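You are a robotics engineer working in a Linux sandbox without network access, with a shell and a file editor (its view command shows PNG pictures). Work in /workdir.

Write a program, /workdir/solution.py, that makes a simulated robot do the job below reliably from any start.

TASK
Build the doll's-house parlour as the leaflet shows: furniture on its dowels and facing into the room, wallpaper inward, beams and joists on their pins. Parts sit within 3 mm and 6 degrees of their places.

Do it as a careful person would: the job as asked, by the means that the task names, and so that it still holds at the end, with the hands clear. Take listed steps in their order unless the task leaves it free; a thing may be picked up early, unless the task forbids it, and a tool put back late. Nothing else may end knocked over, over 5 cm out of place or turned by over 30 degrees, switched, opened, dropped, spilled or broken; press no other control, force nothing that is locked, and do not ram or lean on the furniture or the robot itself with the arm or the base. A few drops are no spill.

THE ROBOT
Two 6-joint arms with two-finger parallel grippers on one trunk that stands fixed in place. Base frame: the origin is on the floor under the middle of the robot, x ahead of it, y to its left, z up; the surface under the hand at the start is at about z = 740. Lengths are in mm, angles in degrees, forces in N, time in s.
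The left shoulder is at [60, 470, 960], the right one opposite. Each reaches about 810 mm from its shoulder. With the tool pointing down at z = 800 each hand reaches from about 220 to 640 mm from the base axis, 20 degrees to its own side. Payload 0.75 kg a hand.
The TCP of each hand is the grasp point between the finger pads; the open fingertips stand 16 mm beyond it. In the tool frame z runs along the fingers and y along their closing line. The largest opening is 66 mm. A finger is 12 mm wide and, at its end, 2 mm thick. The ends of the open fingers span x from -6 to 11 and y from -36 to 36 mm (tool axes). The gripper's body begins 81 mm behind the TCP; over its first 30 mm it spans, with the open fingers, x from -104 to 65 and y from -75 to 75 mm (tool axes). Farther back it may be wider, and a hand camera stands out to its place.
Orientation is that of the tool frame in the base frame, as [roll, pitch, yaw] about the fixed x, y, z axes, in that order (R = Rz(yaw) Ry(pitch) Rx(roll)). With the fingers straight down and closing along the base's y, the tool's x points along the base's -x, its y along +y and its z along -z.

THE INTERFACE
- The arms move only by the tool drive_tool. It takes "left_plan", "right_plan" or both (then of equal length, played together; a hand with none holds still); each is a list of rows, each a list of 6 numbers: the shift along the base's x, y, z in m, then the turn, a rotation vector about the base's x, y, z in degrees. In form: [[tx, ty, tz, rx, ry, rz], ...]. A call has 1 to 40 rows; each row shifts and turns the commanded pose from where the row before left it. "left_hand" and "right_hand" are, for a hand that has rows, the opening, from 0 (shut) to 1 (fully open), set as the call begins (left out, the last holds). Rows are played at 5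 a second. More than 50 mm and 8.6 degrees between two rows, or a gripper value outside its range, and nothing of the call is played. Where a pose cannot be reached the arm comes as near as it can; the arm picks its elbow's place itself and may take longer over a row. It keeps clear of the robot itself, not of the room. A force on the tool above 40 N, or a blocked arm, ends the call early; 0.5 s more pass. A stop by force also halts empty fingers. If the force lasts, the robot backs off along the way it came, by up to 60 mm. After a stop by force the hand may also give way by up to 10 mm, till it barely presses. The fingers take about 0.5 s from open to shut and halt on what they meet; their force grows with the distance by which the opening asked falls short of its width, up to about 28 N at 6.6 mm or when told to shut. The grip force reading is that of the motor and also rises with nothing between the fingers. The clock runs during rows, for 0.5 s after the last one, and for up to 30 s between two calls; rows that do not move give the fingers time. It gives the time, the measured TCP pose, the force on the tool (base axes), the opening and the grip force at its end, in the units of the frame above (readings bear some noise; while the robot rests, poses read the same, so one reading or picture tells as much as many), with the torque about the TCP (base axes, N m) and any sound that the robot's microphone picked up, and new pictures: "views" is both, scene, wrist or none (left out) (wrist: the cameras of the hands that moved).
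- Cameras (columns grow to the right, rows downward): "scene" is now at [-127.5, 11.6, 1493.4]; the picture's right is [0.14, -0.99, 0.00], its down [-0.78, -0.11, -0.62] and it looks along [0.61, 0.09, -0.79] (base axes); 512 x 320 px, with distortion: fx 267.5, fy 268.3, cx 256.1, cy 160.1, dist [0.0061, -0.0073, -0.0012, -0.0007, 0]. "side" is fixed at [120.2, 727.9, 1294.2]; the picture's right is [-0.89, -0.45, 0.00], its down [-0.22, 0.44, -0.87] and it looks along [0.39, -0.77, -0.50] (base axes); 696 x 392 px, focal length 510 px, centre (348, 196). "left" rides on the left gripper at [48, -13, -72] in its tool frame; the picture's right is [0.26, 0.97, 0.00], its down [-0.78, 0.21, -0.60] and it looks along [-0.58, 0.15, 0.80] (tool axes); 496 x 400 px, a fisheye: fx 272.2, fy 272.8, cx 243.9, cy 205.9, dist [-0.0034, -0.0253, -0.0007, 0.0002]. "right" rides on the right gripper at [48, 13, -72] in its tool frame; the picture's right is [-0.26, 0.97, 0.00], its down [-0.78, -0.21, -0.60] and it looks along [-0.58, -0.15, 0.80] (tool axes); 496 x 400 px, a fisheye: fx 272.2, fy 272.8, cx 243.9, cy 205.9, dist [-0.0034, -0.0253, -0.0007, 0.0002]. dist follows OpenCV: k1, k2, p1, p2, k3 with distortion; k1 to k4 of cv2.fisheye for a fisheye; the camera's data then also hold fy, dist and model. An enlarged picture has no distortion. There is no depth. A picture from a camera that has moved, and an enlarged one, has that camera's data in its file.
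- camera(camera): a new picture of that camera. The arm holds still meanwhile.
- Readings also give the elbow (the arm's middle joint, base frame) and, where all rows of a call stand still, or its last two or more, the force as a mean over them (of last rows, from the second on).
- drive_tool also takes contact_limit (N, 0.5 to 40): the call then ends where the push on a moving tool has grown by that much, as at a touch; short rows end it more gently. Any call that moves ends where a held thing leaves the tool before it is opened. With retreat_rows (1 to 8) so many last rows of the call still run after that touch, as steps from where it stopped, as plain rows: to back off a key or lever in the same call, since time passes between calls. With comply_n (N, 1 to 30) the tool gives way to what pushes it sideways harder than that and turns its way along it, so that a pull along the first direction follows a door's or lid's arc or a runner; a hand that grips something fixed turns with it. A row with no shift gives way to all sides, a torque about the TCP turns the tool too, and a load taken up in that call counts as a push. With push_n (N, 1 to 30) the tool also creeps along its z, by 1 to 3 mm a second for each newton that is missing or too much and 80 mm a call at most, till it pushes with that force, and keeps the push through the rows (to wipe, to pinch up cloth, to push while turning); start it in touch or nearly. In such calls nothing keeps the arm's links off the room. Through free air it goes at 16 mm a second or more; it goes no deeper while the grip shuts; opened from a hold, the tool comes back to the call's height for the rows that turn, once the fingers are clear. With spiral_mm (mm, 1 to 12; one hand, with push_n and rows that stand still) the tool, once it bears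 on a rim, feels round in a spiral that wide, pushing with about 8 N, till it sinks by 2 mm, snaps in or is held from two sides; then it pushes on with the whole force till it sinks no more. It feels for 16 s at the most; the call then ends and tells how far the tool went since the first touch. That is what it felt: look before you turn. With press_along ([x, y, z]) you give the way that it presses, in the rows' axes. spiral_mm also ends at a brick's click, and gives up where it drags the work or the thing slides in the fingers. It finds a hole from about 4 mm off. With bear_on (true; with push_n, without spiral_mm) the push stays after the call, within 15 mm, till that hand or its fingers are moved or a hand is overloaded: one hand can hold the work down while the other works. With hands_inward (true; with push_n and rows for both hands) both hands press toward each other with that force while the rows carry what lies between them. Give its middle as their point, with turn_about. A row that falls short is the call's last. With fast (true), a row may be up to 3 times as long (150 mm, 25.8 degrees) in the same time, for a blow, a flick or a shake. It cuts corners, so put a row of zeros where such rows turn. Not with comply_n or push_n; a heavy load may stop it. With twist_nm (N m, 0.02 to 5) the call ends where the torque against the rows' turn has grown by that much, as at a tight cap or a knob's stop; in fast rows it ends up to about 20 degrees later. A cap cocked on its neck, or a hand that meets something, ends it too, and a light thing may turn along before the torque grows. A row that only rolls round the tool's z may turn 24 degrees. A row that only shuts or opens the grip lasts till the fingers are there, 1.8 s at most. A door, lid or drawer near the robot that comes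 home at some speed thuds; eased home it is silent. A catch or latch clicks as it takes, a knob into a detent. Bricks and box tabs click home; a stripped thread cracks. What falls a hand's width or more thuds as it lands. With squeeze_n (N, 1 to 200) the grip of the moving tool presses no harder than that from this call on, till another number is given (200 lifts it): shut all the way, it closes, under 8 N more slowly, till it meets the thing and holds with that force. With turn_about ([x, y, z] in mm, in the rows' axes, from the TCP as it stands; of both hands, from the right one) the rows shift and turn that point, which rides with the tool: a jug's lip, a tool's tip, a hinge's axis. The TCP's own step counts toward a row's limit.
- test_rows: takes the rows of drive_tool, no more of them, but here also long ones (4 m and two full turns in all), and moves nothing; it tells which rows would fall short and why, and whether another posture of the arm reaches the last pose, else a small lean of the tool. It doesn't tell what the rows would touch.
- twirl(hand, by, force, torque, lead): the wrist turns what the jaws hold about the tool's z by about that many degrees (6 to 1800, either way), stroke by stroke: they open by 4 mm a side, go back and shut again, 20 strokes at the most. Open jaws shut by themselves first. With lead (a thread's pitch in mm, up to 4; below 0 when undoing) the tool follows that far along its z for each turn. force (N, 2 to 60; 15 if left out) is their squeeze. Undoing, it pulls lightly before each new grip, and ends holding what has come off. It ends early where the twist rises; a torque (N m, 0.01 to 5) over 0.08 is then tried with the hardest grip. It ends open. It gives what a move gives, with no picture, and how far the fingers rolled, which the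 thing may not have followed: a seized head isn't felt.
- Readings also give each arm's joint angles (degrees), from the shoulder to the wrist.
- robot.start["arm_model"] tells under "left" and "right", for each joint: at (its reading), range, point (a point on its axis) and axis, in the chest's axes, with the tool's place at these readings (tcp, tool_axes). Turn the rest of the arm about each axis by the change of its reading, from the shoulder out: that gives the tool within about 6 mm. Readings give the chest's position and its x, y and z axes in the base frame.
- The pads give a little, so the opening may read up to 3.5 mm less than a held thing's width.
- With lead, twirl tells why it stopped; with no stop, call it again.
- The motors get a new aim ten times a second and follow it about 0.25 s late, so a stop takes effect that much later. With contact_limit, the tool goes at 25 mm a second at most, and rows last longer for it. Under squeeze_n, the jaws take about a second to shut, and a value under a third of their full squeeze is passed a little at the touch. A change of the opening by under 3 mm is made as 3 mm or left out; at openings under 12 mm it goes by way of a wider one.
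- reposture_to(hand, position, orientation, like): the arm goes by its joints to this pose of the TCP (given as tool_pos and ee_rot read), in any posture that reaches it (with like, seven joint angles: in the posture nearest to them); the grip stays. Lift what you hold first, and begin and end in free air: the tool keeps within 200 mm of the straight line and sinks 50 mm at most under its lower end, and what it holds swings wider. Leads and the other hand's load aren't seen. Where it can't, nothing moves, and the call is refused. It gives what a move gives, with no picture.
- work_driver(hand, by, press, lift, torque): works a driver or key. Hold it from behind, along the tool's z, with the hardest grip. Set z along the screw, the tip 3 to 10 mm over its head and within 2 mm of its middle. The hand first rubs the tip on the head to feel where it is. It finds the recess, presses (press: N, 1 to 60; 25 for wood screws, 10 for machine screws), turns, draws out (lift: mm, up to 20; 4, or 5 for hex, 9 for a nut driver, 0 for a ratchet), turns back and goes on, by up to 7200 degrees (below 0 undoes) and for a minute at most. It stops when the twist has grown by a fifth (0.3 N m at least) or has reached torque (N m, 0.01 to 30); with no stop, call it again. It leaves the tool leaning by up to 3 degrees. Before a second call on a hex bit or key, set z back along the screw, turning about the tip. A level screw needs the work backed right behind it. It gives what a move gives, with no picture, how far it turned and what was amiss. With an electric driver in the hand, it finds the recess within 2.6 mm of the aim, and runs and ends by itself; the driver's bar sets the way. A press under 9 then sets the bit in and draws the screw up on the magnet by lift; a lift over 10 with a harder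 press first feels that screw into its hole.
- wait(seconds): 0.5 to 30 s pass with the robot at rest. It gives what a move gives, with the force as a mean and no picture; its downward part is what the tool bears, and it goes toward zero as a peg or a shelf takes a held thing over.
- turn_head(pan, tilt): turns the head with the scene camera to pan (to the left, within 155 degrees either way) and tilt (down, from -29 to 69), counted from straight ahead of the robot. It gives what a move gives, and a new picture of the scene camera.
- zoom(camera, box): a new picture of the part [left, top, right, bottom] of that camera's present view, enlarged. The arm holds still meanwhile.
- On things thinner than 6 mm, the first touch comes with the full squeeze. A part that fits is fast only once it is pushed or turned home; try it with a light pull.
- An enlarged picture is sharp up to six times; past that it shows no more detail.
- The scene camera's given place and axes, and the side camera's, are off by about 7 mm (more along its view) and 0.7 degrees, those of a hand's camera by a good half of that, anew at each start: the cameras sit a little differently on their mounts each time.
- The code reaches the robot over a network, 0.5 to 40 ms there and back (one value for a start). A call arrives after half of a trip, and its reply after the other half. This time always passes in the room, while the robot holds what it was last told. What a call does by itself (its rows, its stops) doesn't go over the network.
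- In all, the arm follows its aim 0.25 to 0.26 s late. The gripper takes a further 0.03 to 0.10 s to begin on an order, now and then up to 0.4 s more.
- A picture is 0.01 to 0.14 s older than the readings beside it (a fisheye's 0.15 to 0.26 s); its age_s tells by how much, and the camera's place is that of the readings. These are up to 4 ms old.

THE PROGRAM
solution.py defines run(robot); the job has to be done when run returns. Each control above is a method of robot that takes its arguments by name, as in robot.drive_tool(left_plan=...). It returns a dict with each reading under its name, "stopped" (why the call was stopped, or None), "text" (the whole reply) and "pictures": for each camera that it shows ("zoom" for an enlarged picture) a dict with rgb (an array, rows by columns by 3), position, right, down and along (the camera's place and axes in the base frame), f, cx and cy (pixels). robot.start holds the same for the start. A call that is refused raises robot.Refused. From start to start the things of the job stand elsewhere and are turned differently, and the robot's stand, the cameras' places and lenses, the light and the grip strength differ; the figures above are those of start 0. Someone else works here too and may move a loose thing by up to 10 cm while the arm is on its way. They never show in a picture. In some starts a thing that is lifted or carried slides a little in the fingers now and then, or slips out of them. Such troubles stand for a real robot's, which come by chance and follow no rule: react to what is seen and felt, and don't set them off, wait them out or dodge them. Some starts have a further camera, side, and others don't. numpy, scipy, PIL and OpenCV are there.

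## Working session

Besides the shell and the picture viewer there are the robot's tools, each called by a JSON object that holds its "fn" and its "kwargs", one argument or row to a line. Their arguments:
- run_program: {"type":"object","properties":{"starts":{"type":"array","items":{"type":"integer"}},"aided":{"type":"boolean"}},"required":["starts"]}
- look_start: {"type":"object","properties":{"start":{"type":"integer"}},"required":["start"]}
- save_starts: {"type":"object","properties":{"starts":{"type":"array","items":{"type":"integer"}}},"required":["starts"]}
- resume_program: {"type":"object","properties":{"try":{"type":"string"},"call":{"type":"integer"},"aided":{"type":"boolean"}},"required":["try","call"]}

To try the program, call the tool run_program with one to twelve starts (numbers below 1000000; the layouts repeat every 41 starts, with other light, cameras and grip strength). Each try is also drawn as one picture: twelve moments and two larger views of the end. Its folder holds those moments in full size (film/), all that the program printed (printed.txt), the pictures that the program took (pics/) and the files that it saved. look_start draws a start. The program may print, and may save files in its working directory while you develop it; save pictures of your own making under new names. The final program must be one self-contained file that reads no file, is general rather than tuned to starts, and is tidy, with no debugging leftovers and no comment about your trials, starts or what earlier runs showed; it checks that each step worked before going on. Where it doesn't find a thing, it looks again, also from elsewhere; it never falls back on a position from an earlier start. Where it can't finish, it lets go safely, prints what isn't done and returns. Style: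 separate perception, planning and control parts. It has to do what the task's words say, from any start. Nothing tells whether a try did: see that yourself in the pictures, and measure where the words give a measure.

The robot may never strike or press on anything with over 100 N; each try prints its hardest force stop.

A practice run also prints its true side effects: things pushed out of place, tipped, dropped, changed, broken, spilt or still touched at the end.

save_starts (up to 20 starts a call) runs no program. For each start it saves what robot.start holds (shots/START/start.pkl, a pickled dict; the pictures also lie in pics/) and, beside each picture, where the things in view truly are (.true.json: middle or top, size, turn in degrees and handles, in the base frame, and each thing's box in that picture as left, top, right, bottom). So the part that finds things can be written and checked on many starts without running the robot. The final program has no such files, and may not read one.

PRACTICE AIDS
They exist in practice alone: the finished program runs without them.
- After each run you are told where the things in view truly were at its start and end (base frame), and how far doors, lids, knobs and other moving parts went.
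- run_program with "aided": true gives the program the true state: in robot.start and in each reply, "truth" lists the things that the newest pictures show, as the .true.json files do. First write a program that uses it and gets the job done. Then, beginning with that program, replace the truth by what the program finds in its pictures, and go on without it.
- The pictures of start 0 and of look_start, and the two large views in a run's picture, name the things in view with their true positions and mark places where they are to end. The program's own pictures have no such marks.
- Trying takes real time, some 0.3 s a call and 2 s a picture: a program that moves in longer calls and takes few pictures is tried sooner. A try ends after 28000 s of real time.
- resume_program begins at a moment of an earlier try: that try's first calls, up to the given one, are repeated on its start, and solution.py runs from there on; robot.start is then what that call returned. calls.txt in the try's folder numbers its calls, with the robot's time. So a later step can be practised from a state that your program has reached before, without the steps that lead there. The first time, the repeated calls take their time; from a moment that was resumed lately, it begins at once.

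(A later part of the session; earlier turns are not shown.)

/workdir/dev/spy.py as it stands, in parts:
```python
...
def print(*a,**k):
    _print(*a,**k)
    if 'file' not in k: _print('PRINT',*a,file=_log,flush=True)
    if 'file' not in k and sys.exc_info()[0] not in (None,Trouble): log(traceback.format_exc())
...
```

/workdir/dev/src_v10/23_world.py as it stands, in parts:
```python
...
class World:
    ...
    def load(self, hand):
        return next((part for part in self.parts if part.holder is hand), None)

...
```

```bash
cd /workdir && cat runs/050_start39/pics/549_zoom.json | cut -c1-800; echo; python3 - <<'E'
import glob,os
calls=[l.split() for l in open('runs/050_start39/calls.txt')]
pics=sorted(glob.glob('runs/050_start39/pics/*.png'))
print(len(pics), pics[:12])
E
sed -n 2616,2915p solution.py
```

```text
{"position": [-120.9, -0.1, 1501.7], "right": [-0.0001, -1.0, 0.0], "down": [-0.719, 0.0001, -0.695], "along": [0.695, -0.0001, -0.719], "f": 480.3, "cx": 262.8, "cy": 84.9, "age_s": 0.038}

549 ['runs/050_start39/pics/000_left.png', 'runs/050_start39/pics/000_right.png', 'runs/050_start39/pics/000_scene.png', 'runs/050_start39/pics/000_side.png', 'runs/050_start39/pics/003_scene.png', 'runs/050_start39/pics/004_zoom.png', 'runs/050_start39/pics/005_zoom.png', 'runs/050_start39/pics/006_zoom.png', 'runs/050_start39/pics/007_zoom.png', 'runs/050_start39/pics/008_zoom.png', 'runs/050_start39/pics/009_zoom.png', 'runs/050_start39/pics/010_zoom.png']
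# ======================================================================================
# Control: handling one part
# ======================================================================================

class Handler:
    """Picks a part up, passes it from hand to hand and sets it, checking each stage by sight."""

    # How a part may have slid in the fingers, as (angle, drop): the likely ways, and the others.
    SLIDES = ([(0, 0), (-13, 2), (13, 2), (0, 7), (-13, 7), (13, 7)],
              [(0, 16), (0, 26), *itertools.product((-28, 28, -44, 44, -62, 62), (0, 12))])

    def __init__(self, world, planner, eyes, finder, mover):
        self.world, self.planner, self.eyes, self.finder, self.mover = world, planner, eyes, finder, mover

    def _lose(self, part):
        self.world.forget(part)
        return Trouble(f"the {part.name} is not where it was")

    def _head_view(self, part):
        return self.eyes.from_head(part.corners)

    def _in_fingers(self, part, at, slide):
        """Covariance of a held part's pose, given how far it may have slid along the pads."""
        tool = self.world.tool(part.holder)
        axes = np.kron(np.eye(2), tool[:3, :3])
        local = spread_of((slide, 0.65, slide), (1.3, 1.5 * slide, 1.3))
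        return repivot(axes @ local @ axes.T, apply(tool, PAD), apply(at, part.shape.middle))

    def _rolled(self, part):
        """The poses of a part that was held by two edges, and has rolled so that the pads bear on its faces."""
        closing, pads = part.hold.grasp[:3, 1], apply(part.hold.grasp, PAD)
        skew = np.degrees(np.arctan2(closing[1], closing[0])) % 90
        if not 8 < skew < 82 or abs(closing[2]) > 0.5 or part.hold.hand.opening > part.hold.width - 3:
            return []
        return [part.pose @ motion(np.r_[0, 0, 0, angle * Z], pads) for angle in (skew, skew - 90)]

    def watch(self, part, reply=None, helped=False, extra=()):
        """Measure how a part lies in the fingers, maybe with the help of the other hand's camera. Returns the views."""
        hand = part.holder
        if not part.hold.gripping:
            raise Trouble(f"the {part.name} has slipped from the fingers")
        views = [self.eyes.from_hand(hand, reply), self._head_view(part), *extra]
        if helped:
            views.append(self.eyes.from_hand(self.world.other(hand)))
        tool, thoughts = self.world.tool(hand), [part.pose] + self._rolled(part)
        closing, pads = tool[:3, 1], apply(tool, PAD)
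        for slides in self.SLIDES:
            rivals = [motion(np.r_[drop * (closing[2] * closing - Z), angle * closing], pads) @ thought
                      for angle, drop in slides for thought in thoughts]
            sighting = self.finder.locate(part, views, self._in_fingers(part, part.pose, 0.9),
                                          [(at, self._in_fingers(part, at, 3.5)) for at in rivals],
                                          slides is self.SLIDES[-1])
            if sighting.clear:
                break
        if sighting.absent:
            raise Trouble(f"the {part.name} does not show in the {hand.name} hand")
        if not self.finder.check_way_up(part, views):
            raise Trouble(f"the {part.name} is the other way up")
        if hand.opening < part.hold.width - 4.5:
            part.hold.width = hand.opening + 1
        return views

    def _check_approach(self, part, view):
        """Make sure that a part and its neighbours are still where they were, before the fingers go among them."""
        near = [p for p in self.world.loose() if np.linalg.norm(p.middle - part.middle) < 130 + p.shape.radius]
        gone = self.finder.gone(near, [view, self.eyes.from_head(np.vstack([p.corners for p in near]))])
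        for moved_part in gone:
            self.world.forget(moved_part)
        if gone:
            raise Trouble(f"the {gone[0].name} has been moved")

    def _close_on(self, part, hold):
        """Bring the open fingers round a part, by sight, and shut them."""
        hand, mover, grasp, planned = hold.hand, self.mover, hold.approach, part.pose
        reply = mover.travel(hand, planned @ grasp @ pose(-STAND_OFF * Z), hold.gape, look=True,
                             purpose=planned @ grasp,
                             check=None if part.holder else lambda view: self._check_approach(part, view))
        views = [self.eyes.from_hand(hand, reply)]
        if part.holder:
            doubt = spread_of(2.5, 2.5)
            self.watch(part, extra=views)
        else:
            doubt = STANDING
            if self.finder.locate(part, views + [self._head_view(part)], doubt, flips=True).absent:
                raise self._lose(part)
        if np.linalg.norm(gap(planned @ grasp, part.pose @ grasp) * (1, 1, 1, 0.7, 0.7, 0.7)) > 11:
            raise Trouble(f"the {part.name} lies otherwise than was thought")
        for back, share in ((14, 0.3), *[(0, 0.15)] * 4):
            reply = mover.glide(hand, part.pose @ grasp @ pose(-back * Z), look=True)
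            self.finder.locate(part, [self.eyes.from_hand(hand, reply)], doubt * share)
            reached = inverse(part.pose) @ self.world.tool(hand)
            off = apply(inverse(grasp) @ reached, PAD) - PAD
            gripped = reached @ pose(-off[1] * Y) @ inverse(grasp) @ hold.grasp
            loss = weakness_of(part.name, gripped[None], hold.width)[0] - hold.weakness
            if (np.abs(off) < (1.8, 1.3, 1.8)).all() and loss < 2:
                break
        if abs(off[1]) < 5 and loss < 3 and mover.shut(hold):
            return
        self.planner.failures[hand].append(part.pose @ grasp)
        mover.open_to(hand, hold.gape)
        mover.glide(hand, self.world.tool(hand) @ pose(-STAND_OFF * Z))
        raise Trouble(f"the fingers missed the {part.name}")

    def _take(self, part, hold):
        """Shut the fingers on a part, and reckon that the pads square and centre it."""
        self._close_on(part, hold)
        grip = inverse(self.world.tool(hold.hand)) @ part.pose @ hold.approach @ inverse(hold.grasp)
        square = motion(np.r_[0, 0, 0, np.degrees(np.cross(grip[:3, :3] @ hold.grasp[:3, 1], Y))], PAD) @ grip
        grip = shifted(square, -apply(square, apply(hold.grasp, PAD))[1] * Y)
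        part.hold = Hold(hold.hand, inverse(grip), hold.width, hold.weakness)
        self.world.refresh()

    def pick(self, part, hold):
        """Take a part and lift it clear."""
        self._take(part, hold)
        rise = max(self.planner.way_out(part), LIFT)
        low, high = (shifted(self.world.tool(hold.hand), up * Z) for up in (rise - 14, rise))
        self.watch(part, self.mover.glide(hold.hand, low, high @ pose(-4 * Z), step=4, free=False, look=True))

    def pass_over(self, part, hold, meeting):
        giver = part.hold
        self.mover.travel(giver.hand, meeting @ giver.grasp)
        self._take(part, hold)
        self.mover.open_to(giver.hand, giver.opening - 4)
        self.mover.glide(giver.hand, self.world.tool(giver.hand) @ pose(-45 * Z), step=7)
        self.watch(part, helped=True)
        self.mover.rest(giver.hand)

    def lift_out(self, part):
        """Raise a held part clear of whatever it is in."""
        start, rise = part.pose, self.planner.way_out(part)
        for left in np.arange(0, rise, 20)[::-1]:
            self.mover.carry(part, shifted(start, (rise - left) * Z), free=False)

    def _hover(self, part, place):
        """Bring a held part over its place, and see how it lies in the fingers. Returns its Landing and the views."""
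        for _ in range(3):
            landing = self.planner.landing(part, place)
            if landing is None:
                break
            hover = landing.at(place.entry + HOVER + 8)
            reply = self.mover.travel(part.holder, hover @ part.hold.grasp, look=True,
                                      purpose=landing.seat @ part.hold.grasp)
            views = self.watch(part, reply)
            if difference(part.name, part.pose, hover) < 5:
                return landing, views
        raise Trouble(f"the {part.name} has shifted in the fingers")

    def _let_go(self, part, rest):
        """Open the fingers and draw them back. Returns what the hand then sees."""
        hand = part.holder
        self.mover.release(part.hold)
        tool, part.hold, part.pose = self.world.tool(hand), None, rest
        reply = self.mover.glide(hand, shifted(tool, Z) @ pose(-14 * Z),
                                 shifted(tool, 4 * Z) @ pose(-36 * Z), look=True)
        return self.eyes.from_hand(hand, reply)

    def put_down(self, part, place):
        landing, _ = self._hover(part, place)
        self.mover.carry(part, landing.seat, step=4, press=3)
        if self.finder.locate(part, [self._let_go(part, landing.seat), self._head_view(part)], STANDING).absent:
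            raise self._lose(part)

    def set_down(self, part):
        """Lower a held part, turned as it is, onto a free spot of the mat."""
        rest = self.planner.free_spot(part)
        if rest is None:
            raise Trouble(f"there is no room to set the {part.name} down")
        self.mover.travel(part.holder, shifted(rest, 15 * Z) @ part.hold.grasp)
        self.mover.carry(part, rest, step=4, press=2)
        self._let_go(part, rest)

    def lay_aside(self, part):
        """Put a held part in its rack, or else on the mat; but not a wall, which would fall flat there."""
        plan = self.planner.racking(part)
        if plan:
            self.bring(part, plan.place, plan)
            self.world.unseat(part)
        elif part.name in WALLS:
            raise Trouble(f"there is no way back to the rack for the {part.name}")
        else:
            self.set_down(part)

    def _post_watcher(self, part, place, landing, views):
        """Send the free hand to where its camera best shows a held part's foot over its place."""
        watcher = self.world.other(part.holder)
        tools = [landing.at(height) @ part.hold.grasp @ pose(-back * Z)
                 for height, back in ((landing.early, 0), (landing.early, 30), (place.entry, 0))]
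        vantages = self.planner.vantages(watcher, apply(landing.at(place.entry + 12), (0, 0, part.shape.low[2])), tools)
        if vantages:
            self.mover.travel(watcher, self.eyes.best_vantage(watcher, vantages, part, views), FULL_OPENING)

    def _engage(self, part, landing):
        """Centre a part just over what takes it, and feel it in. Returns whether it has sunk.

        Posts tip over with whatever rubs their tops, so a wall can only be tried straight.
        """
        mover, entry = self.mover, landing.entry

        def sunk():
            return landing.height_of(part) < entry - min(entry / 2, 4)

        hover = landing.at(entry + HOVER)
        self.watch(part, mover.carry(part, hover, look=True), helped=True)
        if difference(part.name, part.pose, hover) > 9:
            raise Trouble(f"the {part.name} has shifted in the fingers")
        mover.centre(part, landing.at(entry + HOVER - 1), 0.8)
        mover.carry(part, landing.at(entry - 2), step=3, press=5.5)
        for radii in ((0.8, 3), (3, 5.5)):
            if not sunk() and part.name not in WALLS:
                mover.circle(part, landing.at(entry - 2), radii)
        return sunk()

    def _lower(self, part, landing):
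        """Lower an engaged part by stages, and wriggle it where it sticks. Returns whether it is seen to be down."""
        mover, stalls = self.mover, 0

        def astray(limit):
            goal = landing.at(landing.height_of(part))
            return np.linalg.norm(apply(goal, part.feet) - apply(part.pose, part.feet), axis=1).max() > limit

        for stage in itertools.count():
            aim = max(landing.height_of(part) - (14 if stage else 8), landing.early)
            limit, press, last = aim + (4 if aim else 2), 0 if aim else 3 + 3 * stalls, aim == landing.early
            mover.carry(part, landing.at(aim), free=False, press=press)
            if not stage or last or landing.height_of(part) > limit:
                self.watch(part, helped=True)
            if last and landing.height_of(part) <= limit and not astray(7.5):
                mover.centre(part, landing.at(landing.height_of(part)), 1.5, free=False, press=press)
            stuck = landing.height_of(part) > limit
            stalls += stuck
            if astray(7.5) or stalls == 3:
                return False
            if stuck:
                mover.circle(part, landing.at(landing.height_of(part) - 1), (0.8, 3))
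            elif last:
                return not astray(5.5)

    def fit(self, part, place):
        landing, views = self._hover(part, place)
        self._post_watcher(part, place, landing, views)
        self.watch(part, helped=True)
        grasp = part.hold.grasp
        for _ in range(8 if part.name in WALLS else 4):
            if self._engage(part, landing) and self._lower(part, landing):
                break
            self.lift_out(part)
            if np.linalg.norm(gap(grasp, part.hold.grasp)) > 9:
                raise Trouble(f"the {part.name} has shifted in the fingers")
        else:
            self.planner.failures[part.holder].append(landing.seat @ part.hold.grasp)
            raise Trouble(f"the {part.name} does not go in")
        watcher = self.world.other(part.holder)
        views = [self._let_go(part, landing.seat), self.eyes.from_hand(watcher), self._head_view(part)]
        hung = [(shifted(landing.seat, rise * Z), SEATED) for rise in np.arange(6, landing.early + 7, 6)]
        if self.finder.locate(part, views, SEATED, hung, flips=True).absent:
            raise self._lose(part)
        if not place.takes(part):
            raise Trouble(f"the {part.name} does not sit right")

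    def _views_of(self, part):
        """Views of a part that lies free: from the head, and from the best vantage of each free hand."""
        world, views = self.world, [self._head_view(part)]
        for hand in world.hands:
            taken = [world.tool(world.other(hand))]
            vantages = [] if world.load(hand) else self.planner.vantages(hand, part.middle, taken)
            if vantages:
                with contextlib.suppress(Trouble):
                    vantage = self.eyes.best_vantage(hand, vantages, part, views)
                    views.append(self.eyes.from_hand(hand, self.mover.travel(hand, vantage, FULL_OPENING, look=True)))
                    self.mover.rest(hand)
        return views

    def inspect(self, part):
        """Take a close look at a part that stands free, and may have been knocked askew. Returns a Sighting."""
        askew = [(part.pose @ pose(Z, turn(6 * axis)), 2 * SEATED) for axis in (X, -X, Y, -Y)]
        return self.finder.locate(part, self._views_of(part), SEATED, [(part.pose, 3 * SEATED + STANDING)] + askew)

    def survey(self, wall):
        """Measure a fallen wall from all sides, and forget it unless it shows."""
        if not self.finder.survey(wall, self._views_of(wall)):
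            self.world.forget(wall)

    def bring(self, part, place, plan):
        for _ in range(9):
            if not part.holder:
                self.pick(part, plan.holds[0])
            elif len(plan.holds) > 1:
                self.pass_over(part, plan.holds[1], plan.meetings[0])
            elif plan.place is not place:
                self.put_down(part, plan.place)
            else:
                return self.fit(part, place)
            plan = self.planner.plan(part, place)
            if plan is None:
                break
        raise Trouble(f"no way to bring the {part.name} to its place")


# ======================================================================================
```

```bash
cd /workdir && sed -n 2362,2616p solution.py; python3 - <<'E'
import cv2,numpy as np,glob,os
fs=[f for f in sorted(glob.glob('runs/050_start39/pics/*.png')) if 484<=int(os.path.basename(f)[:3])<=512]
print([os.path.basename(f) for f in fs])
E
```

```text
# ======================================================================================
# Control: one arm
# ======================================================================================

class Trouble(Exception):
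    """A step did not go as planned."""


# Besides troubles, a fit or a hull may fail on a picture or a pose that makes no sense.
MISHAPS = (Trouble, ValueError, IndexError, ArithmeticError, RuntimeError, cv2.error)
STILL = [0.0] * 6


class Hand:
    """Drives one arm, making up for its joints' sag and friction."""

    SOFTNESS = np.array([1, 1, 1, 2.5, 1.5, 1.5])

    def __init__(self, link, name):
        self.link, self.name, self.side = link, name, SIDES[name]
        self.command, self.heading = None, np.zeros(6)
        self.slack = np.zeros((6, 2))
        self.slack_doubt = np.tile(np.diag([0.15, 0.07]) ** 2, (6, 1, 1))
        self.read(link.robot.start)

    def read(self, reply):
        """Take the joint angles, refined by the finer reading of the tool's pose."""
        q = np.delete(np.array(reply[self.name + "_joint angles"], float), 2)
        self.read_tool = pose(reply[self.name + "_tool_pos"], Rotation.from_euler(
            "xyz", reply[self.name + "_ee_rot"], degrees=True).as_matrix())
        weight = np.array([12, 12, 12, 20, 20, 20])
        J = joint_motions(self.side, q, self.read_tool[:3, 3]) * weight[:, None]
        miss = gap(forward(self.side, q), self.read_tool) * weight
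        self.q = q + np.linalg.solve(J.T @ J + 20 ** 2 * np.eye(6), J.T @ miss)
        self.opening, self.pinching = float(reply[self.name + "_opening"]), reply[self.name + "_gripper_force"] > 5

    def _lead(self, q, heading):
        """How far the command has to lie beyond each joint to keep it moving that way (0: to rest)."""
        levers = gravity_levers(self.side, q)
        sag = levers @ (1.0, 0.55, 0.2) + levers[:, 2] * (0, 0, 0, 0.3, 0.1, 0)
        friction = np.array([0.34, 0.05 + 0.57 * abs(sag[1]), 0.33, 0.13, 0.13, 0.28])
        return -sag + heading * (friction + self.slack[:, 1])

    def _pressing(self, q):
        """The change of the command, for each mm of depth, by which a blocked tool presses straight down."""
        levers = joint_motions(self.side, q, forward(self.side, q)[:3, 3])[2]
        return -self.SOFTNESS * levers / (self.SOFTNESS @ levers ** 2)

    def learn(self, start, goal):
        """Update the estimates of the command and of the friction by how far a move fell short."""
        miss, travel = (goal - self.q) * (np.abs(self.q - start) > 0.04), np.linalg.norm(self.q - start)
        self.slack_doubt[:, 0, 0] += (0.002 * min(travel, 60)) ** 2 + 0.02 ** 2
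        self.slack_doubt[:, 1, 1] += (0.0006 * min(travel, 60)) ** 2
        h = np.c_[np.ones(6), self.heading] * np.abs(self.heading)[:, None]
        ph = np.einsum("jab,jb->ja", self.slack_doubt, h)
        gain = ph / ((ph * h).sum(1) + 0.08 ** 2)[:, None]
        self.slack_doubt -= gain[:, :, None] * ph[:, None]
        self.slack[:, 1] = np.clip(self.slack[:, 1] + gain[:, 1] * miss, -0.12, 0.3)
        self.command = forward(self.side, backward(self.side, self.command) - gain[:, 0] * miss)

    def lose_track(self):
        self.command = forward(self.side, self.q + self._lead(self.q, 0))
        self.slack_doubt[:, 0, 0] += 0.5 ** 2

    def _rows_to(self, goal):
        """Rows that take the command to a pose, in the steps of 0.1 mm and 0.01 degrees that the robot takes."""
        step, rows = gap(self.command, goal), []
        for left in range(int(max(np.linalg.norm(step[:3]) / 49, np.linalg.norm(step[3:]) / 8.5)) + 1, 0, -1):
            step = gap(self.command, goal) / left
            shift, angle = step[:3].round(1), step[3:].round(2)
            self.command = pose(self.command[:3, 3] + shift, turn(angle) @ self.command[:3, :3])
            rows.append([*(shift / 1000).round(4).tolist(), *angle.tolist()])
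        return rows

    def swing_to(self, q):
        """Go by the joints, through free air, to a known command."""
        goal = forward(self.side, q + self._lead(q, 0))
        self.link.call("reposture_to", hand=self.name, position=goal[:3, 3].tolist(), like=np.insert(q, 2, 0).tolist(),
                       orientation=Rotation.from_matrix(goal[:3, :3]).as_euler("xyz", degrees=True).tolist())
        self.command = goal

    def rows_along(self, postures, press, settle):
        """Rows that play postures (as readings), one a row, bearing down by the depths in press."""
        if self.command is None:
            self.lose_track()
        commands, self.heading, anchor = [], np.zeros(6), self.q
        for index, q in enumerate(postures):
            ahead = postures[min(index + 2, len(postures) - 1)] - anchor
            self.heading = np.where(np.abs(ahead) > (0.02, 0.04, 0.04, 0.05, 0.05, 0.1), np.sign(ahead), self.heading)
            self.heading = np.where(np.abs(q - anchor) > 0.1, np.sign(q - anchor), self.heading)
            anchor = np.where(self.heading * (q - anchor) > 0, q, anchor)
            commands.append(q + self._lead(q, self.heading))
        if not commands:
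            return [STILL] * settle
        commands += [commands[-1]] * settle + [postures[-1] + self._lead(postures[-1], 0)]
        depths = np.pad(press + np.zeros(len(postures)), (0, settle + 1), "edge")
        return [row for q in commands + np.outer(depths, self._pressing(postures[-1]))
                for row in self._rows_to(forward(self.side, q))]

    def follow(self, postures, **options):
        return drive({self: postures}, **options)


def drive(ways, free=True, press=0.0, settle=2, opening=None, look=False, **options):
    """Lead one hand, or both together, along their postures. Free says that nothing is expected to touch."""
    starts, link = {hand: hand.q for hand in ways}, next(iter(ways)).link
    plans = {hand.name + "_plan": hand.rows_along(way, press, settle) for hand, way in ways.items()}
    count, free = max(map(len, plans.values())), free and not np.any(press)
    if opening is not None:
        options.update({hand.name + "_hand": float(np.clip(opening / FULL_OPENING, 0, 1)) for hand in ways})
    for chunk in np.array_split(np.arange(count), (count + 39) // 40):
        rows = {key: [plan[k] if k < len(plan) else STILL for k in chunk] for key, plan in plans.items()}
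        reply = link.call("drive_tool", views="wrist" if look and chunk[-1] == count - 1 else "none", **rows, **options)
        astray = [hand for hand in ways if reply["stopped"] or f"{hand.name} hand out of reach" in reply["text"]]
        for hand in astray:
            free = False
            hand.lose_track()
        if reply["stopped"]:
            raise Trouble(reply["stopped"])
        for hand in astray:
            if len(ways[hand]) and np.linalg.norm(gap(hand.read_tool, forward(hand.side, ways[hand][-1]))) > 8:
                raise Trouble(f"the {hand.name} arm fell short")
    for hand, way in ways.items():
        if free and len(way):
            hand.learn(starts[hand], way[-1])
    return reply


class Link:
    """The robot, and the latest of its readings."""

    def __init__(self, robot):
        self.robot, self.listeners = robot, []

    def call(self, control, **arguments):
        try:
            reply = getattr(self.robot, control)(**arguments)
        except self.robot.Refused as refusal:
            raise Trouble(f"{control} was refused: {refusal}") from None
        if "left_tool_pos" in reply:
            for listener in self.listeners:
                listener(reply)
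        return reply


# ======================================================================================
# Control: moves in the kit frame
# ======================================================================================

def rest_pose(side):
    """Where a hand waits, in the base frame: out to its side, pointing down."""
    return pose((330, 480 * side, 1040), np.diag([-1.0, 1, -1]))


class Mover:
    def __init__(self, world, planner, eyes):
        self.world, self.planner, self.eyes = world, planner, eyes

    def _readings(self, hand, tools):
        return [self.world.reckoning.readings(hand.side, tool) for tool in tools]

    def _route(self, hand, tool, opening=None):
        """Tool poses, one a row, that lead round all obstacles, and their clearances; or None."""
        space = self.planner.space(hand, opening=max(hand.opening, opening or 0))
        goal = space.joints(tool)
        if not space.reaches(goal, -1) or space.clearance(goal)[0] < 0.5:
            return None
        found = space.route(space.joints(self.world.tool(hand)), goal)
        if found is None:
            return None
        way, clear = found
        lengths = np.maximum(space.strides(way) / pace_for(clear[1:]), np.abs(np.diff(way, axis=0)).max(1) / 9)
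        rows = np.r_[0, np.cumsum(lengths)]
        marks = np.linspace(0, rows[-1], int(rows[-1]) + 2)[1:]
        postures = np.array([np.interp(marks, rows, joint) for joint in way.T]).T
        return space.tools(postures), np.interp(marks, rows, clear)

    def travel(self, hand, tool, opening=None, look=False, check=None, purpose=None):
        """Take a hand to a pose.

        The other hand makes way if it has to; if that is no help, later plans shun the pose that the move was for.
        Before narrows, and before the end if there is a check to make of the view, it stops to look.
        """
        route, other = self._route(hand, tool, opening), self.world.other(hand)
        if route is None and not self.resting(other):
            self.rest(other)
            route = self._route(hand, tool, opening)
        if route is None:
            self.planner.failures[hand].append(tool if purpose is None else purpose)
            raise Trouble(f"no clear way for the {hand.name} hand")
        way, clear = route
        roomy = np.flatnonzero((clear > 17)
                               & (np.linalg.norm(way[:, :3, 3] - tool[:3, 3], axis=1) > (45 if check else 0)))
        if len(roomy) > 3 and (check or clear[roomy[-1]:].min() < 12) and hand in self.eyes.mounts:
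            view = self.eyes.from_hand(hand, hand.follow(self._readings(hand, way[:roomy[-1] + 1]),
                                                         opening=opening, look=True))
            way = way[roomy[-1] + 1:]
            if check:
                check(view)
        return hand.follow(self._readings(hand, way), opening=opening, look=look)

    def resting(self, hand):
        return np.linalg.norm(gap(hand.read_tool, rest_pose(hand.side))) < 30

    def rest(self, hand):
        """Take an empty hand out to its side, if it has a clear way there."""
        if not self.world.load(hand) and not self.resting(hand):
            route = self._route(hand, inverse(self.world.reckoning.kit) @ rest_pose(hand.side))
            if route:
                hand.follow(self._readings(hand, route[0]))

    def make_way(self):
        for hand in 2 * self.world.hands:
            self.rest(hand)

    def glide(self, hand, *tools, step=5, press=0.0, **options):
        """Go straight from pose to pose, by step mm a row, and then bear down by press mm."""
        way = []
        for start, stop in zip((self.world.tool(hand), *tools), tools):
            count = 1 + int(np.linalg.norm(gap(start, stop) * (1, 1, 1, 2, 2, 2)) / step)
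            way += [blend(start, stop, (k + 1) / count) for k in range(count)]
        depths = np.arange(press, 0, -2.5)[::-1]
        return hand.follow(self._readings(hand, way + way[-1:] * len(depths)),
                           press=np.pad(depths, (len(way), 0)), **options)

    def carry(self, part, at, **options):
        """Glide so that a held part comes to a pose."""
        return self.glide(part.holder, at @ part.hold.grasp, **options)

    def centre(self, part, at, tolerance, **options):
        """Small moves end a little at random, so repeat them till a held part lies over a pose."""
        for _ in range(4):
            if np.linalg.norm(gap(at, part.pose)[:2]) > tolerance:
                self.carry(part, at, **options)

    def circle(self, part, at, radii):
        """Lead a held part twice round a pose, in a level spiral between two radii, and bear down meanwhile."""
        offsets = [radius * turn(45 * k * Z)[0] for k, radius in enumerate(np.linspace(*radii, 16))] + [0 * Z]
        part.holder.follow(self._readings(part.holder, [shifted(at, by) @ part.hold.grasp for by in offsets]), press=5)

    @staticmethod
    def open_to(hand, opening, look=False):
        return hand.follow([], opening=opening, settle=4, look=look)

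    def shut(self, hold):
        """Shut the fingers of a hold. Returns whether something of the right width is between them."""
        for _ in range(2):
            self.open_to(hold.hand, 0)
        return max(hold.width - 5, 0.8) < hold.hand.opening < hold.width + hold.play

    def release(self, hold):
        self.open_to(hold.hand, max(hold.opening - 7, hold.hand.opening + 7))


# ======================================================================================
['484_zoom.png', '485_zoom.png', '486_zoom.png', '487_zoom.png', '488_zoom.png', '489_zoom.png', '490_left.png', '491_zoom.png', '492_left.png', '493_zoom.png', '494_left.png', '495_left.png', '498_left.png', '499_zoom.png', '500_left.png', '501_left.png', '502_zoom.png', '503_left.png', '504_zoom.png', '506_left.png', '507_zoom.png', '508_right.png', '509_left.png', '510_zoom.png', '511_right.png']
```

```bash
cd /workdir && python3 - <<'E'
import glob,os
calls=[l.split() for l in open('runs/050_start39/calls.txt')]
pics={int(os.path.basename(f)[:3]):os.path.basename(f) for f in sorted(glob.glob('runs/050_start39/pics/*.png'))}
print(max(pics), len(calls))
for off in range(-140,141):
    s=sum((c[3]=='zoom')==('zoom' in pics.get(int(c[0])+off,'')) for c in calls[470:520])
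    if s>=46: print(off,s)
for c in calls[425:520]: print(c[0],c[1],c[3],pics.get(int(c[0])),end=' | ')
E
```

```text
867 809
426 767.9 drive_tool 426_left.png | 427 772.2 drive_tool 427_zoom.png | 428 772.2 zoom 428_right.png | 429 772.4 zoom None | 430 772.6 zoom 430_left.png | 431 779.6 drive_tool 431_right.png | 432 779.6 zoom 432_zoom.png | 433 780.0 zoom 433_zoom.png | 434 784.4 drive_tool None | 435 784.4 zoom None | 436 784.6 zoom None | 437 784.9 zoom 437_zoom.png | 438 785.1 zoom 438_zoom.png | 439 785.1 zoom 439_zoom.png | 440 785.4 zoom 440_left.png | 441 785.4 zoom 441_zoom.png | 442 785.4 zoom 442_left.png | 443 791.0 drive_tool 443_zoom.png | 444 791.1 zoom 444_left.png | 445 793.3 drive_tool 445_left.png | 446 793.4 zoom None | 447 795.9 drive_tool None | 448 797.8 drive_tool 448_left.png | 449 799.4 drive_tool 449_zoom.png | 450 800.7 drive_tool None | 451 803.6 drive_tool 451_left.png | 452 803.7 zoom 452_zoom.png | 453 809.9 drive_tool None | 454 811.7 drive_tool None | 455 811.8 zoom 455_left.png | 456 814.7 drive_tool 456_zoom.png | 457 814.8 zoom 457_right.png | 458 821.5 drive_tool 458_left.png | 459 821.5 camera 459_zoom.png | 460 821.5 zoom 460_right.png | 461 821.6 camera None | 462 825.0 drive_tool None | 463 825.1 zoom None | 464 825.1 camera 464_left.png | 465 828.3 drive_tool 465_zoom.png | 466 830.4 drive_tool 466_right.png | 467 831.9 drive_tool None | 468 831.9 camera 468_left.png | 469 832.0 zoom 469_right.png | 470 832.0 camera 470_zoom.png | 471 835.5 drive_tool 471_zoom.png | 472 837.2 drive_tool None | 473 838.9 drive_tool None | 474 840.8 drive_tool 474_zoom.png | 475 842.5 drive_tool 475_zoom.png | 476 844.2 drive_tool 476_zoom.png | 477 845.9 drive_tool 477_left.png | 478 847.8 drive_tool 478_zoom.png | 479 847.8 camera 479_zoom.png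 | 480 848.0 zoom None | 481 848.0 camera None | 482 851.3 drive_tool 482_zoom.png | 483 854.0 drive_tool 483_zoom.png | 484 854.1 camera 484_zoom.png | 485 854.1 zoom 485_zoom.png | 486 855.1 zoom 486_zoom.png | 487 860.5 drive_tool 487_zoom.png | 488 865.5 drive_tool 488_zoom.png | 489 865.5 zoom 489_zoom.png | 490 865.6 zoom 490_left.png | 491 865.9 zoom 491_zoom.png | 492 873.4 drive_tool 492_left.png | 493 873.5 zoom 493_zoom.png | 494 875.5 drive_tool 494_left.png | 495 875.5 zoom 495_left.png | 496 878.2 drive_tool None | 497 881.0 drive_tool None | 498 883.9 drive_tool 498_left.png | 499 886.5 drive_tool 499_zoom.png | 500 886.5 zoom 500_left.png | 501 891.9 drive_tool 501_left.png | 502 891.9 zoom 502_zoom.png | 503 892.0 zoom 503_left.png | 504 892.3 zoom 504_zoom.png | 505 898.8 drive_tool None | 506 898.9 zoom 506_left.png | 507 900.9 drive_tool 507_zoom.png | 508 901.0 zoom 508_right.png | 509 903.8 drive_tool 509_left.png | 510 905.9 drive_tool 510_zoom.png | 511 907.6 drive_tool 511_right.png | 512 908.9 drive_tool None | 513 911.8 drive_tool None | 514 911.9 zoom None | 515 920.7 drive_tool None | 516 927.0 drive_tool 516_left.png | 517 928.9 drive_tool 517_zoom.png | 518 929.0 zoom 518_right.png | 519 931.4 drive_tool None | 520 931.5 zoom None | 
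```

```bash
cd /workdir && python3 - <<'E'
import cv2,numpy as np,json
names=['540_left','543_left','545_left','546_left','547_left','548_left','544_zoom','549_zoom','556_left','558_left','559_left','562_left']
ims=[]
for n in names:
    im=cv2.imread(f'runs/050_start39/pics/{n}.png'); im=cv2.resize(im,(496,400)); cv2.putText(im,n,(5,20),0,0.7,(0,255,255),2); ims.append(im)
    j=json.load(open(f'runs/050_start39/pics/{n}.json')); print(n,j['position'],j['along'])
cv2.imwrite('/tmp/m39.png',np.vstack([np.hstack(ims[i:i+4]) for i in range(0,12,4)]))
E
```

```text
540_left [496.3, 274.3, 1012.0] [-0.0992, 0.1705, -0.9803]
543_left [505.7, 268.1, 956.5] [-0.1358, 0.1451, -0.98]
545_left [497.0, 267.1, 957.1] [-0.0139, 0.1272, -0.9918]
546_left [510.9, 263.1, 956.0] [-0.0245, 0.1178, -0.9927]
547_left [510.6, 261.6, 955.7] [-0.0254, 0.1135, -0.9932]
548_left [510.7, 260.6, 957.0] [-0.0187, 0.1086, -0.9939]
544_zoom [-120.8, 0.0, 1501.7] [0.6949, -0.0001, -0.7191]
549_zoom [-120.9, -0.1, 1501.7] [0.695, -0.0001, -0.719]
556_left [493.2, 266.6, 956.4] [-0.0837, 0.1489, -0.9853]
558_left [511.7, 253.5, 938.4] [-0.167, 0.1518, -0.9742]
559_left [511.9, 243.6, 925.7] [-0.1745, 0.1577, -0.9719]
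562_left [514.3, 249.0, 959.5] [-0.1656, 0.1572, -0.9735]
```

View /tmp/m39.png

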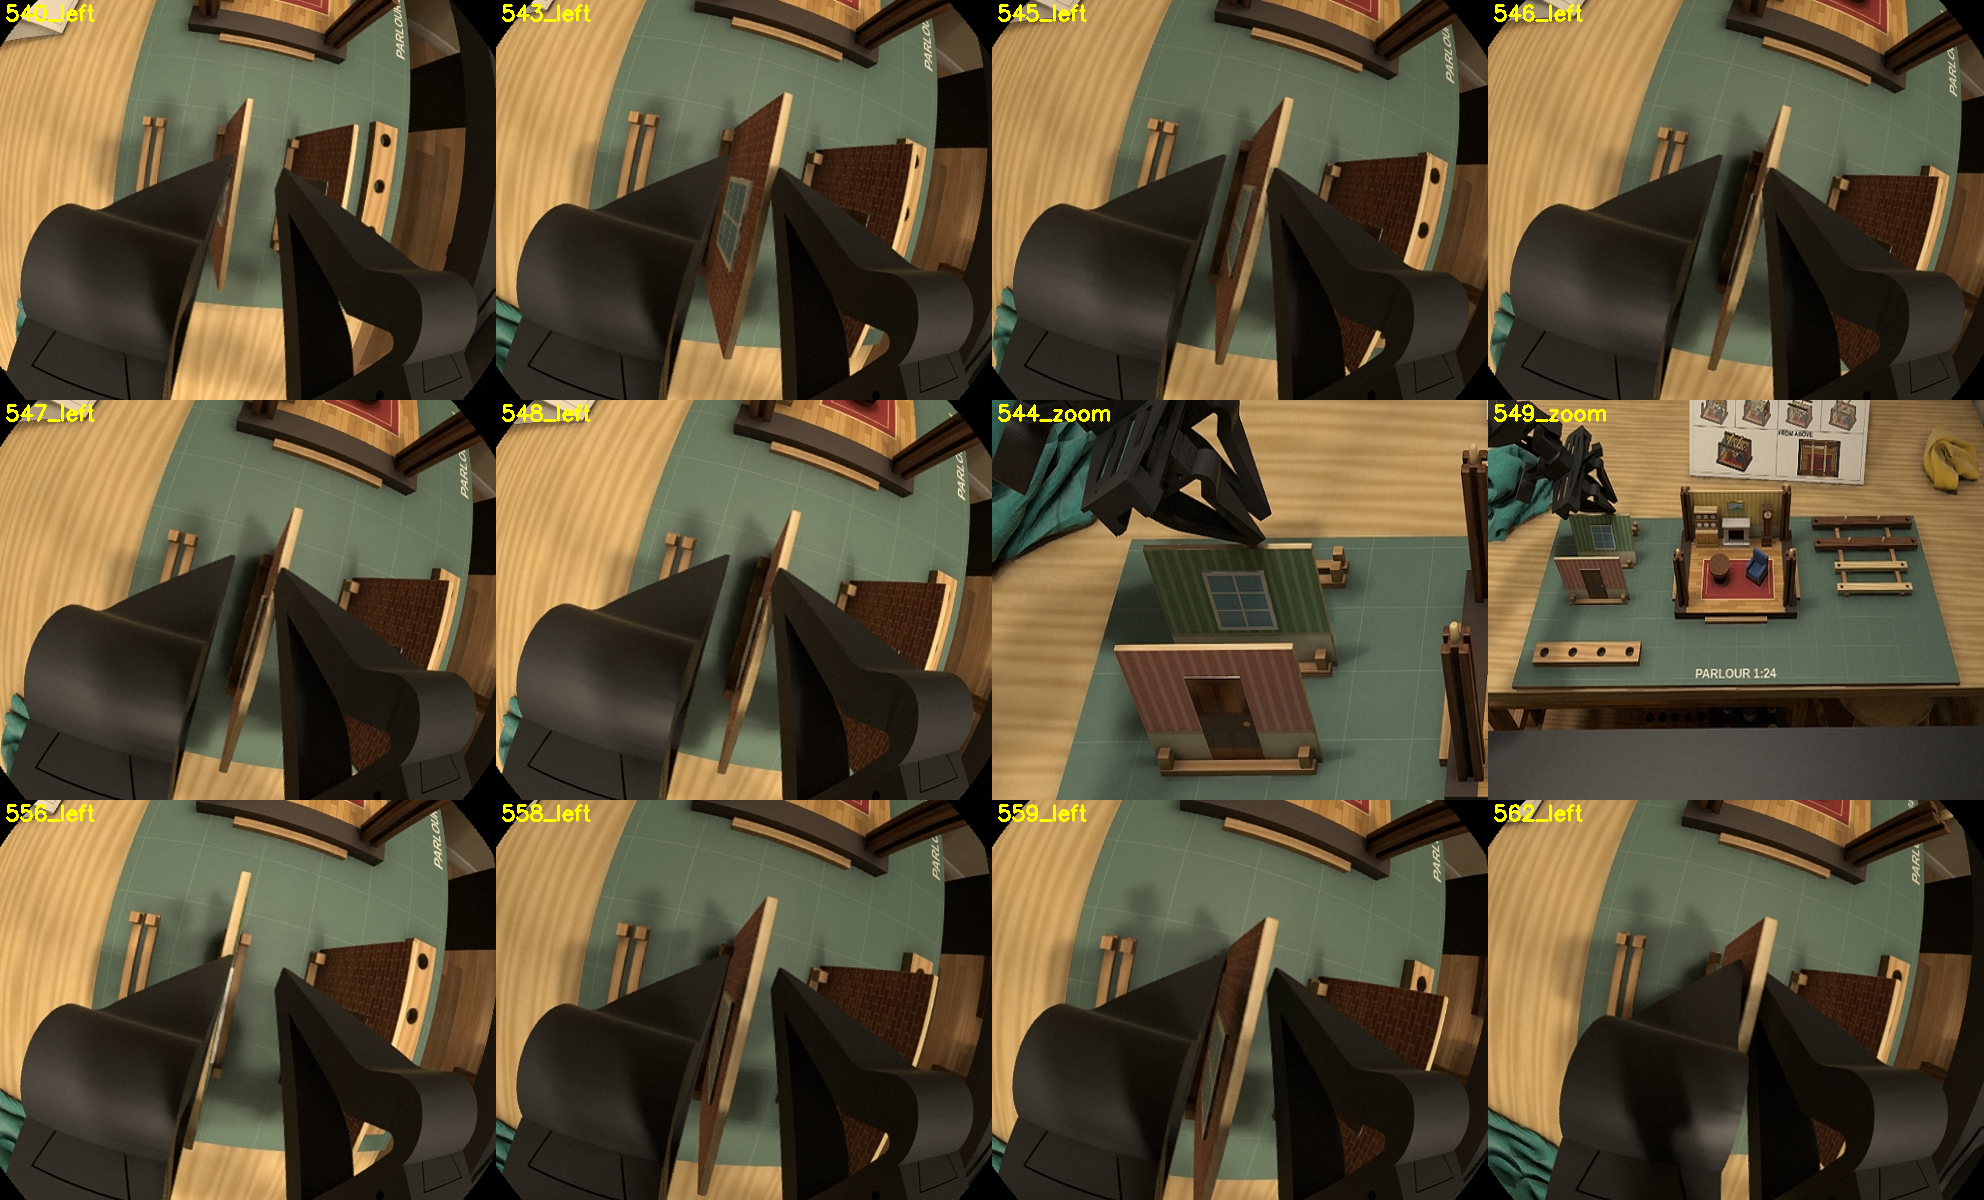

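```bash
cd /workdir && cat > /tmp/ends.py <<'E'
import numpy as np
# (start clock xy, [fireplace, dresser, clock, table, armchair], posts, walls, beams, joists) typed from the reply
D={
30:((368,-382),[(513,-31,-90),(513,30,-91),(513,-94,-91),(443,2,0),(446,-72,-125)],[(396,70),(395,-130),(525,-131),(526,70)],[(525,-31),(460,70),(460,-130)],[(395,-30),(525,-31)],[(461,-66),(460,6)]),
31:((418,-432),[(561,-78,-90),(561,-17,-90),(562,-141,-90),(491,-46,0),(495,-120,-125)],[(444,22),(444,-178),(574,-179),(574,22)],[(573,-79),(508,22),(508,-178)],[(574,-78),(444,-79)],[(509,-43),(509,-115)]),
32:((368,-332),[(512,20,-90),(512,81,-90),(513,-43,-89),(442,52,0),(446,-21,-125)],[(395,120),(394,-80),(525,-80),(525,120)],[(524,20),(460,121),(459,-80)],[(525,20),(395,20)],[(460,56),(459,-16)]),
33:((418,-382),[(560,-28,-90),(560,33,-90),(562,-91,-90),(490,4,0),(495,-70,-125)],[(574,72),(443,72),(444,-128),(574,-129)],[(573,-29),(508,72),(508,-128)],[(444,-29),(574,-28)],[(509,7),(509,-65)]),
34:((368,-382),[(511,-29,-90),(511,32,-90),(513,-92,-90),(441,2,0),(445,-72,-125)],[(394,70),(394,-130),(525,-130),(524,71)],[(524,-29),(460,71),(460,-130)],[(395,-29),(525,-29)],[(459,7),(459,-65)]),
35:((468,-332),[(613,20,-90),(613,81,-91),(614,-42,-91),(543,53,0),(546,-21,-125)],[(625,-79),(496,121),(495,-79),(626,121)],[(625,21),(561,121),(560,-79)],[(496,21),(626,21)],[(561,-15),(561,57)]),
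36:((418,-382),[(562,-29,-90),(561,32,-90),(563,-92,-90),(492,2,0),(496,-72,-124)],[(574,71),(444,70),(446,-130),(576,-129)],[(574,-29),(509,71),(510,-129)],[(445,-30),(575,-29)],[(510,7),(511,-65)]),
37:((368,-432),[(511,-80,-91),(512,-19,-90),(512,-143,-91),(442,-48,0),(445,-121,-125)],[(395,21),(394,-180),(524,-180),(525,20)],[(524,-79),(460,21),(459,-180)],[(524,-79),(394,-79)],[(459,-44),(459,-115)]),
38:((468,-432),[(610,-79,-90),(611,-18,-90),(612,-142,-89),(540,-48,0),(545,-122,-124)],[(623,21),(493,20),(494,-180),(624,-180)],[(623,-80),(557,21),(559,-180)],[(623,-80),(493,-80)],[(559,-44),(559,-116)]),
39:((418,-332),[(561,19,-90),(562,80,-90),(562,-44,-89),(492,52,0),(495,-22,-125)],[(574,-81),(445,120),(444,-80),(575,120)],[(573,20),(509,120),(508,-81)],[(444,20),(574,20)],[(510,56),(510,-16)]),
40:((418,-382),[(561,-30,-90),(561,30,-90),(561,-93,-90),(490,2,0),(495,-72,-125)],[(574,69),(444,70),(443,-130),(573,-131)],[(573,-31),(509,70),(507,-130)],[(444,-30),(573,-31)],[(508,-67),(509,5)]),
}
for s,(c,f,p,w,b,j) in D.items():
    O=np.array(c)+(92,352); C=np.mean(p,0)
    want=[(52,0),(52,61),(53,-63),(-18,32),(-14,-42)]
    got=[x[:2] for x in f]
    for q in p: want.append((65*np.sign(q[0]-C[0]),100*np.sign(q[1]-C[1]))); got.append(q)
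    want+=[(65,0),(0,100),(0,-100)]; got+=w
    for q in b: want.append((65*np.sign(q[0]-C[0]),0)); got.append(q)
    for q in j: want.append((0,36*np.sign(q[1]-C[1]))); got.append(q)
    e=np.array(got)-np.array(want)
    print(s,'floor shift',(C-O).round(1),'worst vs floor %.1f'%np.linalg.norm(e-C,axis=1).max(),'worst vs start %.1f'%np.linalg.norm(e-O,axis=1).max())
E
python3 /tmp/ends.py; grep -n "def free_spot" -A42 solution.py; grep -n "STAND_OFF *[=,]" solution.py | head -3; sed -n 2916,2990p solution.py
```

```text
30 floor shift [ 0.5 -0.2] worst vs floor 0.9 worst vs start 1.4
31 floor shift [-1.   1.8] worst vs floor 1.2 worst vs start 2.8
32 floor shift [-0.2  0. ] worst vs floor 1.0 worst vs start 1.0
33 floor shift [-1.2  1.8] worst vs floor 1.1 worst vs start 2.8
34 floor shift [-0.8  0.2] worst vs floor 1.1 worst vs start 1.4
35 floor shift [0.5 1. ] worst vs floor 1.1 worst vs start 1.4
36 floor shift [0.  0.5] worst vs floor 1.1 worst vs start 1.4
37 floor shift [-0.5  0.2] worst vs floor 0.9 worst vs start 1.4
38 floor shift [-1.5  0.2] worst vs floor 1.7 worst vs start 3.2
39 floor shift [-0.5 -0.2] worst vs floor 1.7 worst vs start 2.2
40 floor shift [-1.5 -0.5] worst vs floor 1.6 worst vs start 3.0
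2270:    def free_spot(self, part):
2271-        """The nearest clear pose on the mat for a held part, turned only about the upright; or None."""
2272-        space, shape = self.space(part.holder), part.shape
2273-        turns = [turn(yaw * Z) @ part.pose[:3, :3] for yaw in range(0, 360, 30)]
2274-        poses = np.array([pose((x, y, 0) - (R @ shape.middle) * (1, 1, 0) - (shape.points @ R[2]).min() * Z, R)
2275-                          for R in turns for x in (-135, -100, -40, 20) for y in range(-360, 361, 40)])
2276-        q = space.joints(pose(15 * Z) @ poses @ part.hold.grasp)
2277-        cost = (strain(space.side, q, space.bend) + np.linalg.norm(q - part.holder.q, axis=1) / 50
2278-                + crowding(space.clearance(q), 10))
2279-        return poses[cost.argmin()] if np.isfinite(cost.min()) else None
2280-
2281-    def _by_parking(self, part, picks, ends):
2282-        """A plan that sets a part down where it can be taken again by a better grasp; or None."""
2283-        grasps, obstacles, poses = GRASPS[part.name], self.obstacles([part]), self._parkings(part)
2284-
2285-        def legs(hand, tools, widths, cost, stations):
2286-            rated = self._rate(hand, obstacles, np.tile(widths, len(poses)),
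2287-                               stations((poses[:, None] @ tools).reshape(-1, 4, 4)))
2288-            return rated.reshape(len(poses), -1) + cost
2289-
2290-        onward, options = 30 + 6.0 * (poses[:, 2, 2] < 0.9) + np.abs(poses[:, 1, 3]) / 30, []
2291-        for hand in self.world.hands:
2292-            k = varied(grasps.poses, ends[hand], 50, 7)
2293-            if len(k) and len(poses):
2294-                onward = np.minimum(onward, legs(hand, grasps.poses[k], grasps.width[k],
2295-                                                 ends[hand][k] + 0.6 * grasps.cost[k], taking).min(1))
2296-        for hand in [part.holder] if part.holder else self.world.hands:
2297-            if part.holder:
2298-                k, tools, widths, cost = [0], part.hold.grasp[None], np.array([part.hold.width]), 0
2299-            else:
2300-                k = varied(grasps.poses, picks[hand] + 0.6 * grasps.cost, 40, 7)
2301-                tools, widths, cost = grasps.poses[k], grasps.width[k], (picks[hand] + 0.6 * grasps.cost)[k]
2302-            if len(tools) and len(poses):
2303-                total = (legs(hand, tools, widths, cost, lambda at: leaving(at, 0, HOVER + 3))
2304-                         + onward[:, None] + 5 + 4 * (poses[:, 2, 2, None] < 0.9))
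2305-                spot, best = np.unravel_index(total.argmin(), total.shape)
2306-                options.append(Plan(total.min(), Place(part.name, poses[spot], 0),
2307-                                    [Hold(hand, tools[best], widths[best], grasps.cost[k[best]])]))
2308-        return cheapest(options)
2309-
2310-    def _by_fingertips(self, part, place):
2311-        """A plan that merely gets a part out of a tight spot, with the tips of barely opened fingers; or None."""
2312-        grasps, obstacles, narrowing, options = GRASPS[part.name], self.obstacles([part]), 6, []
1975:STAND_OFF, LIFT, HOVER = 34.0, 28.0, 5.0
# Control: sliding the mat
# ======================================================================================

class Slider:
    """Slides the mat over the bench, with one hand on the post rack and one on a rail."""

    def __init__(self, world, planner, eyes, mover):
        self.world, self.planner, self.eyes, self.mover = world, planner, eyes, mover

    def _way_to(self, draw):
        """The motion that leaves the mat drawn in by some mm from its home, and how far that moves the posts."""
        M, posts = self.world.bench.pose @ pose(-draw * X), np.c_[SOCKETS, np.zeros(4)]
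        return M, np.linalg.norm(apply(M, posts) - posts, axis=1).max()

    def _take(self, hold):
        hand, mover = hold.hand, self.mover
        self.eyes.from_hand(hand, mover.travel(hand, hold.grasp @ pose(-STAND_OFF * Z), hold.opening, look=True))
        self.eyes.from_hand(hand, mover.glide(hand, hold.grasp @ pose(-14 * Z), look=True))
        for _ in range(3):
            if np.linalg.norm(gap(hold.grasp, self.world.tool(hand))[:3]) > 1.5:
                mover.glide(hand, hold.grasp)
        if not mover.shut(hold):
            self.planner.failures[hand].append(hold.grasp)
            raise Trouble(f"the {hand.name} hand found no hold on the mat")

    def _tow(self, draw):
        """The arms are soft, so their aims run ahead, step by step, till the mat is seen to have arrived."""
        world, hands = self.world, self.world.hands
        aims = [hand.q for hand in hands]
        for tolerance in np.linspace(0.5, 1.8, 24) + 4 * (draw > 0):
            M, left = self._way_to(draw)
            if left < tolerance:
                return
            step, tools = blend(np.eye(4), M, min(0.8, 15 / left)), np.array([world.tool(hand) for hand in hands])
            ways = {hand: np.linspace(aim, aim + world.reckoning.readings(hand.side, step @ tool) - hand.q, 5)[1:]
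                    for hand, aim, tool in zip(hands, aims, tools)}
            aims = [way[-1] for way in ways.values()]
            drive(ways, free=False)
            self.eyes.shift_kit(level_motion(tools[:, :3, 3], np.array([world.tool(hand)[:3, 3] for hand in hands])))
            if not self.eyes.follow_kit():
                raise Trouble("the mat does not show where the hands have taken it")
            if any(np.linalg.norm(gap(hand.read_tool, forward(hand.side, aim))[:3]) > 60
                   for hand, aim in zip(hands, aims)):
                raise Trouble("the mat does not slide")
        raise Trouble("the mat does not come to its place")

    def _let_go(self, holds):
        """Take the spring out of the arms, and open their fingers."""
        drive({hold.hand: [hold.hand.q] for hold in holds}, free=False, settle=0)
        for hold in holds:
            self.mover.release(hold)

    def slide(self, draw):
        M, left = self._way_to(draw)
        if left < 2.2 + 6 * (draw > 0):
            return
        holds, taken = [self.planner.towing(hand, M) for hand in self.world.hands], []
        if not all(holds):
            raise Trouble("the mat cannot be taken hold of")
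        try:
            for hold in holds:
                taken.append(hold)
                self._take(hold)
            self._tow(draw)
        finally:
            self._let_go(taken)
        for hold in holds:
            self.mover.glide(hold.hand, self.world.tool(hold.hand) @ pose(-STAND_OFF * Z))
            self.mover.rest(hold.hand)


# ======================================================================================
# Control: the job as a whole
# ======================================================================================
```

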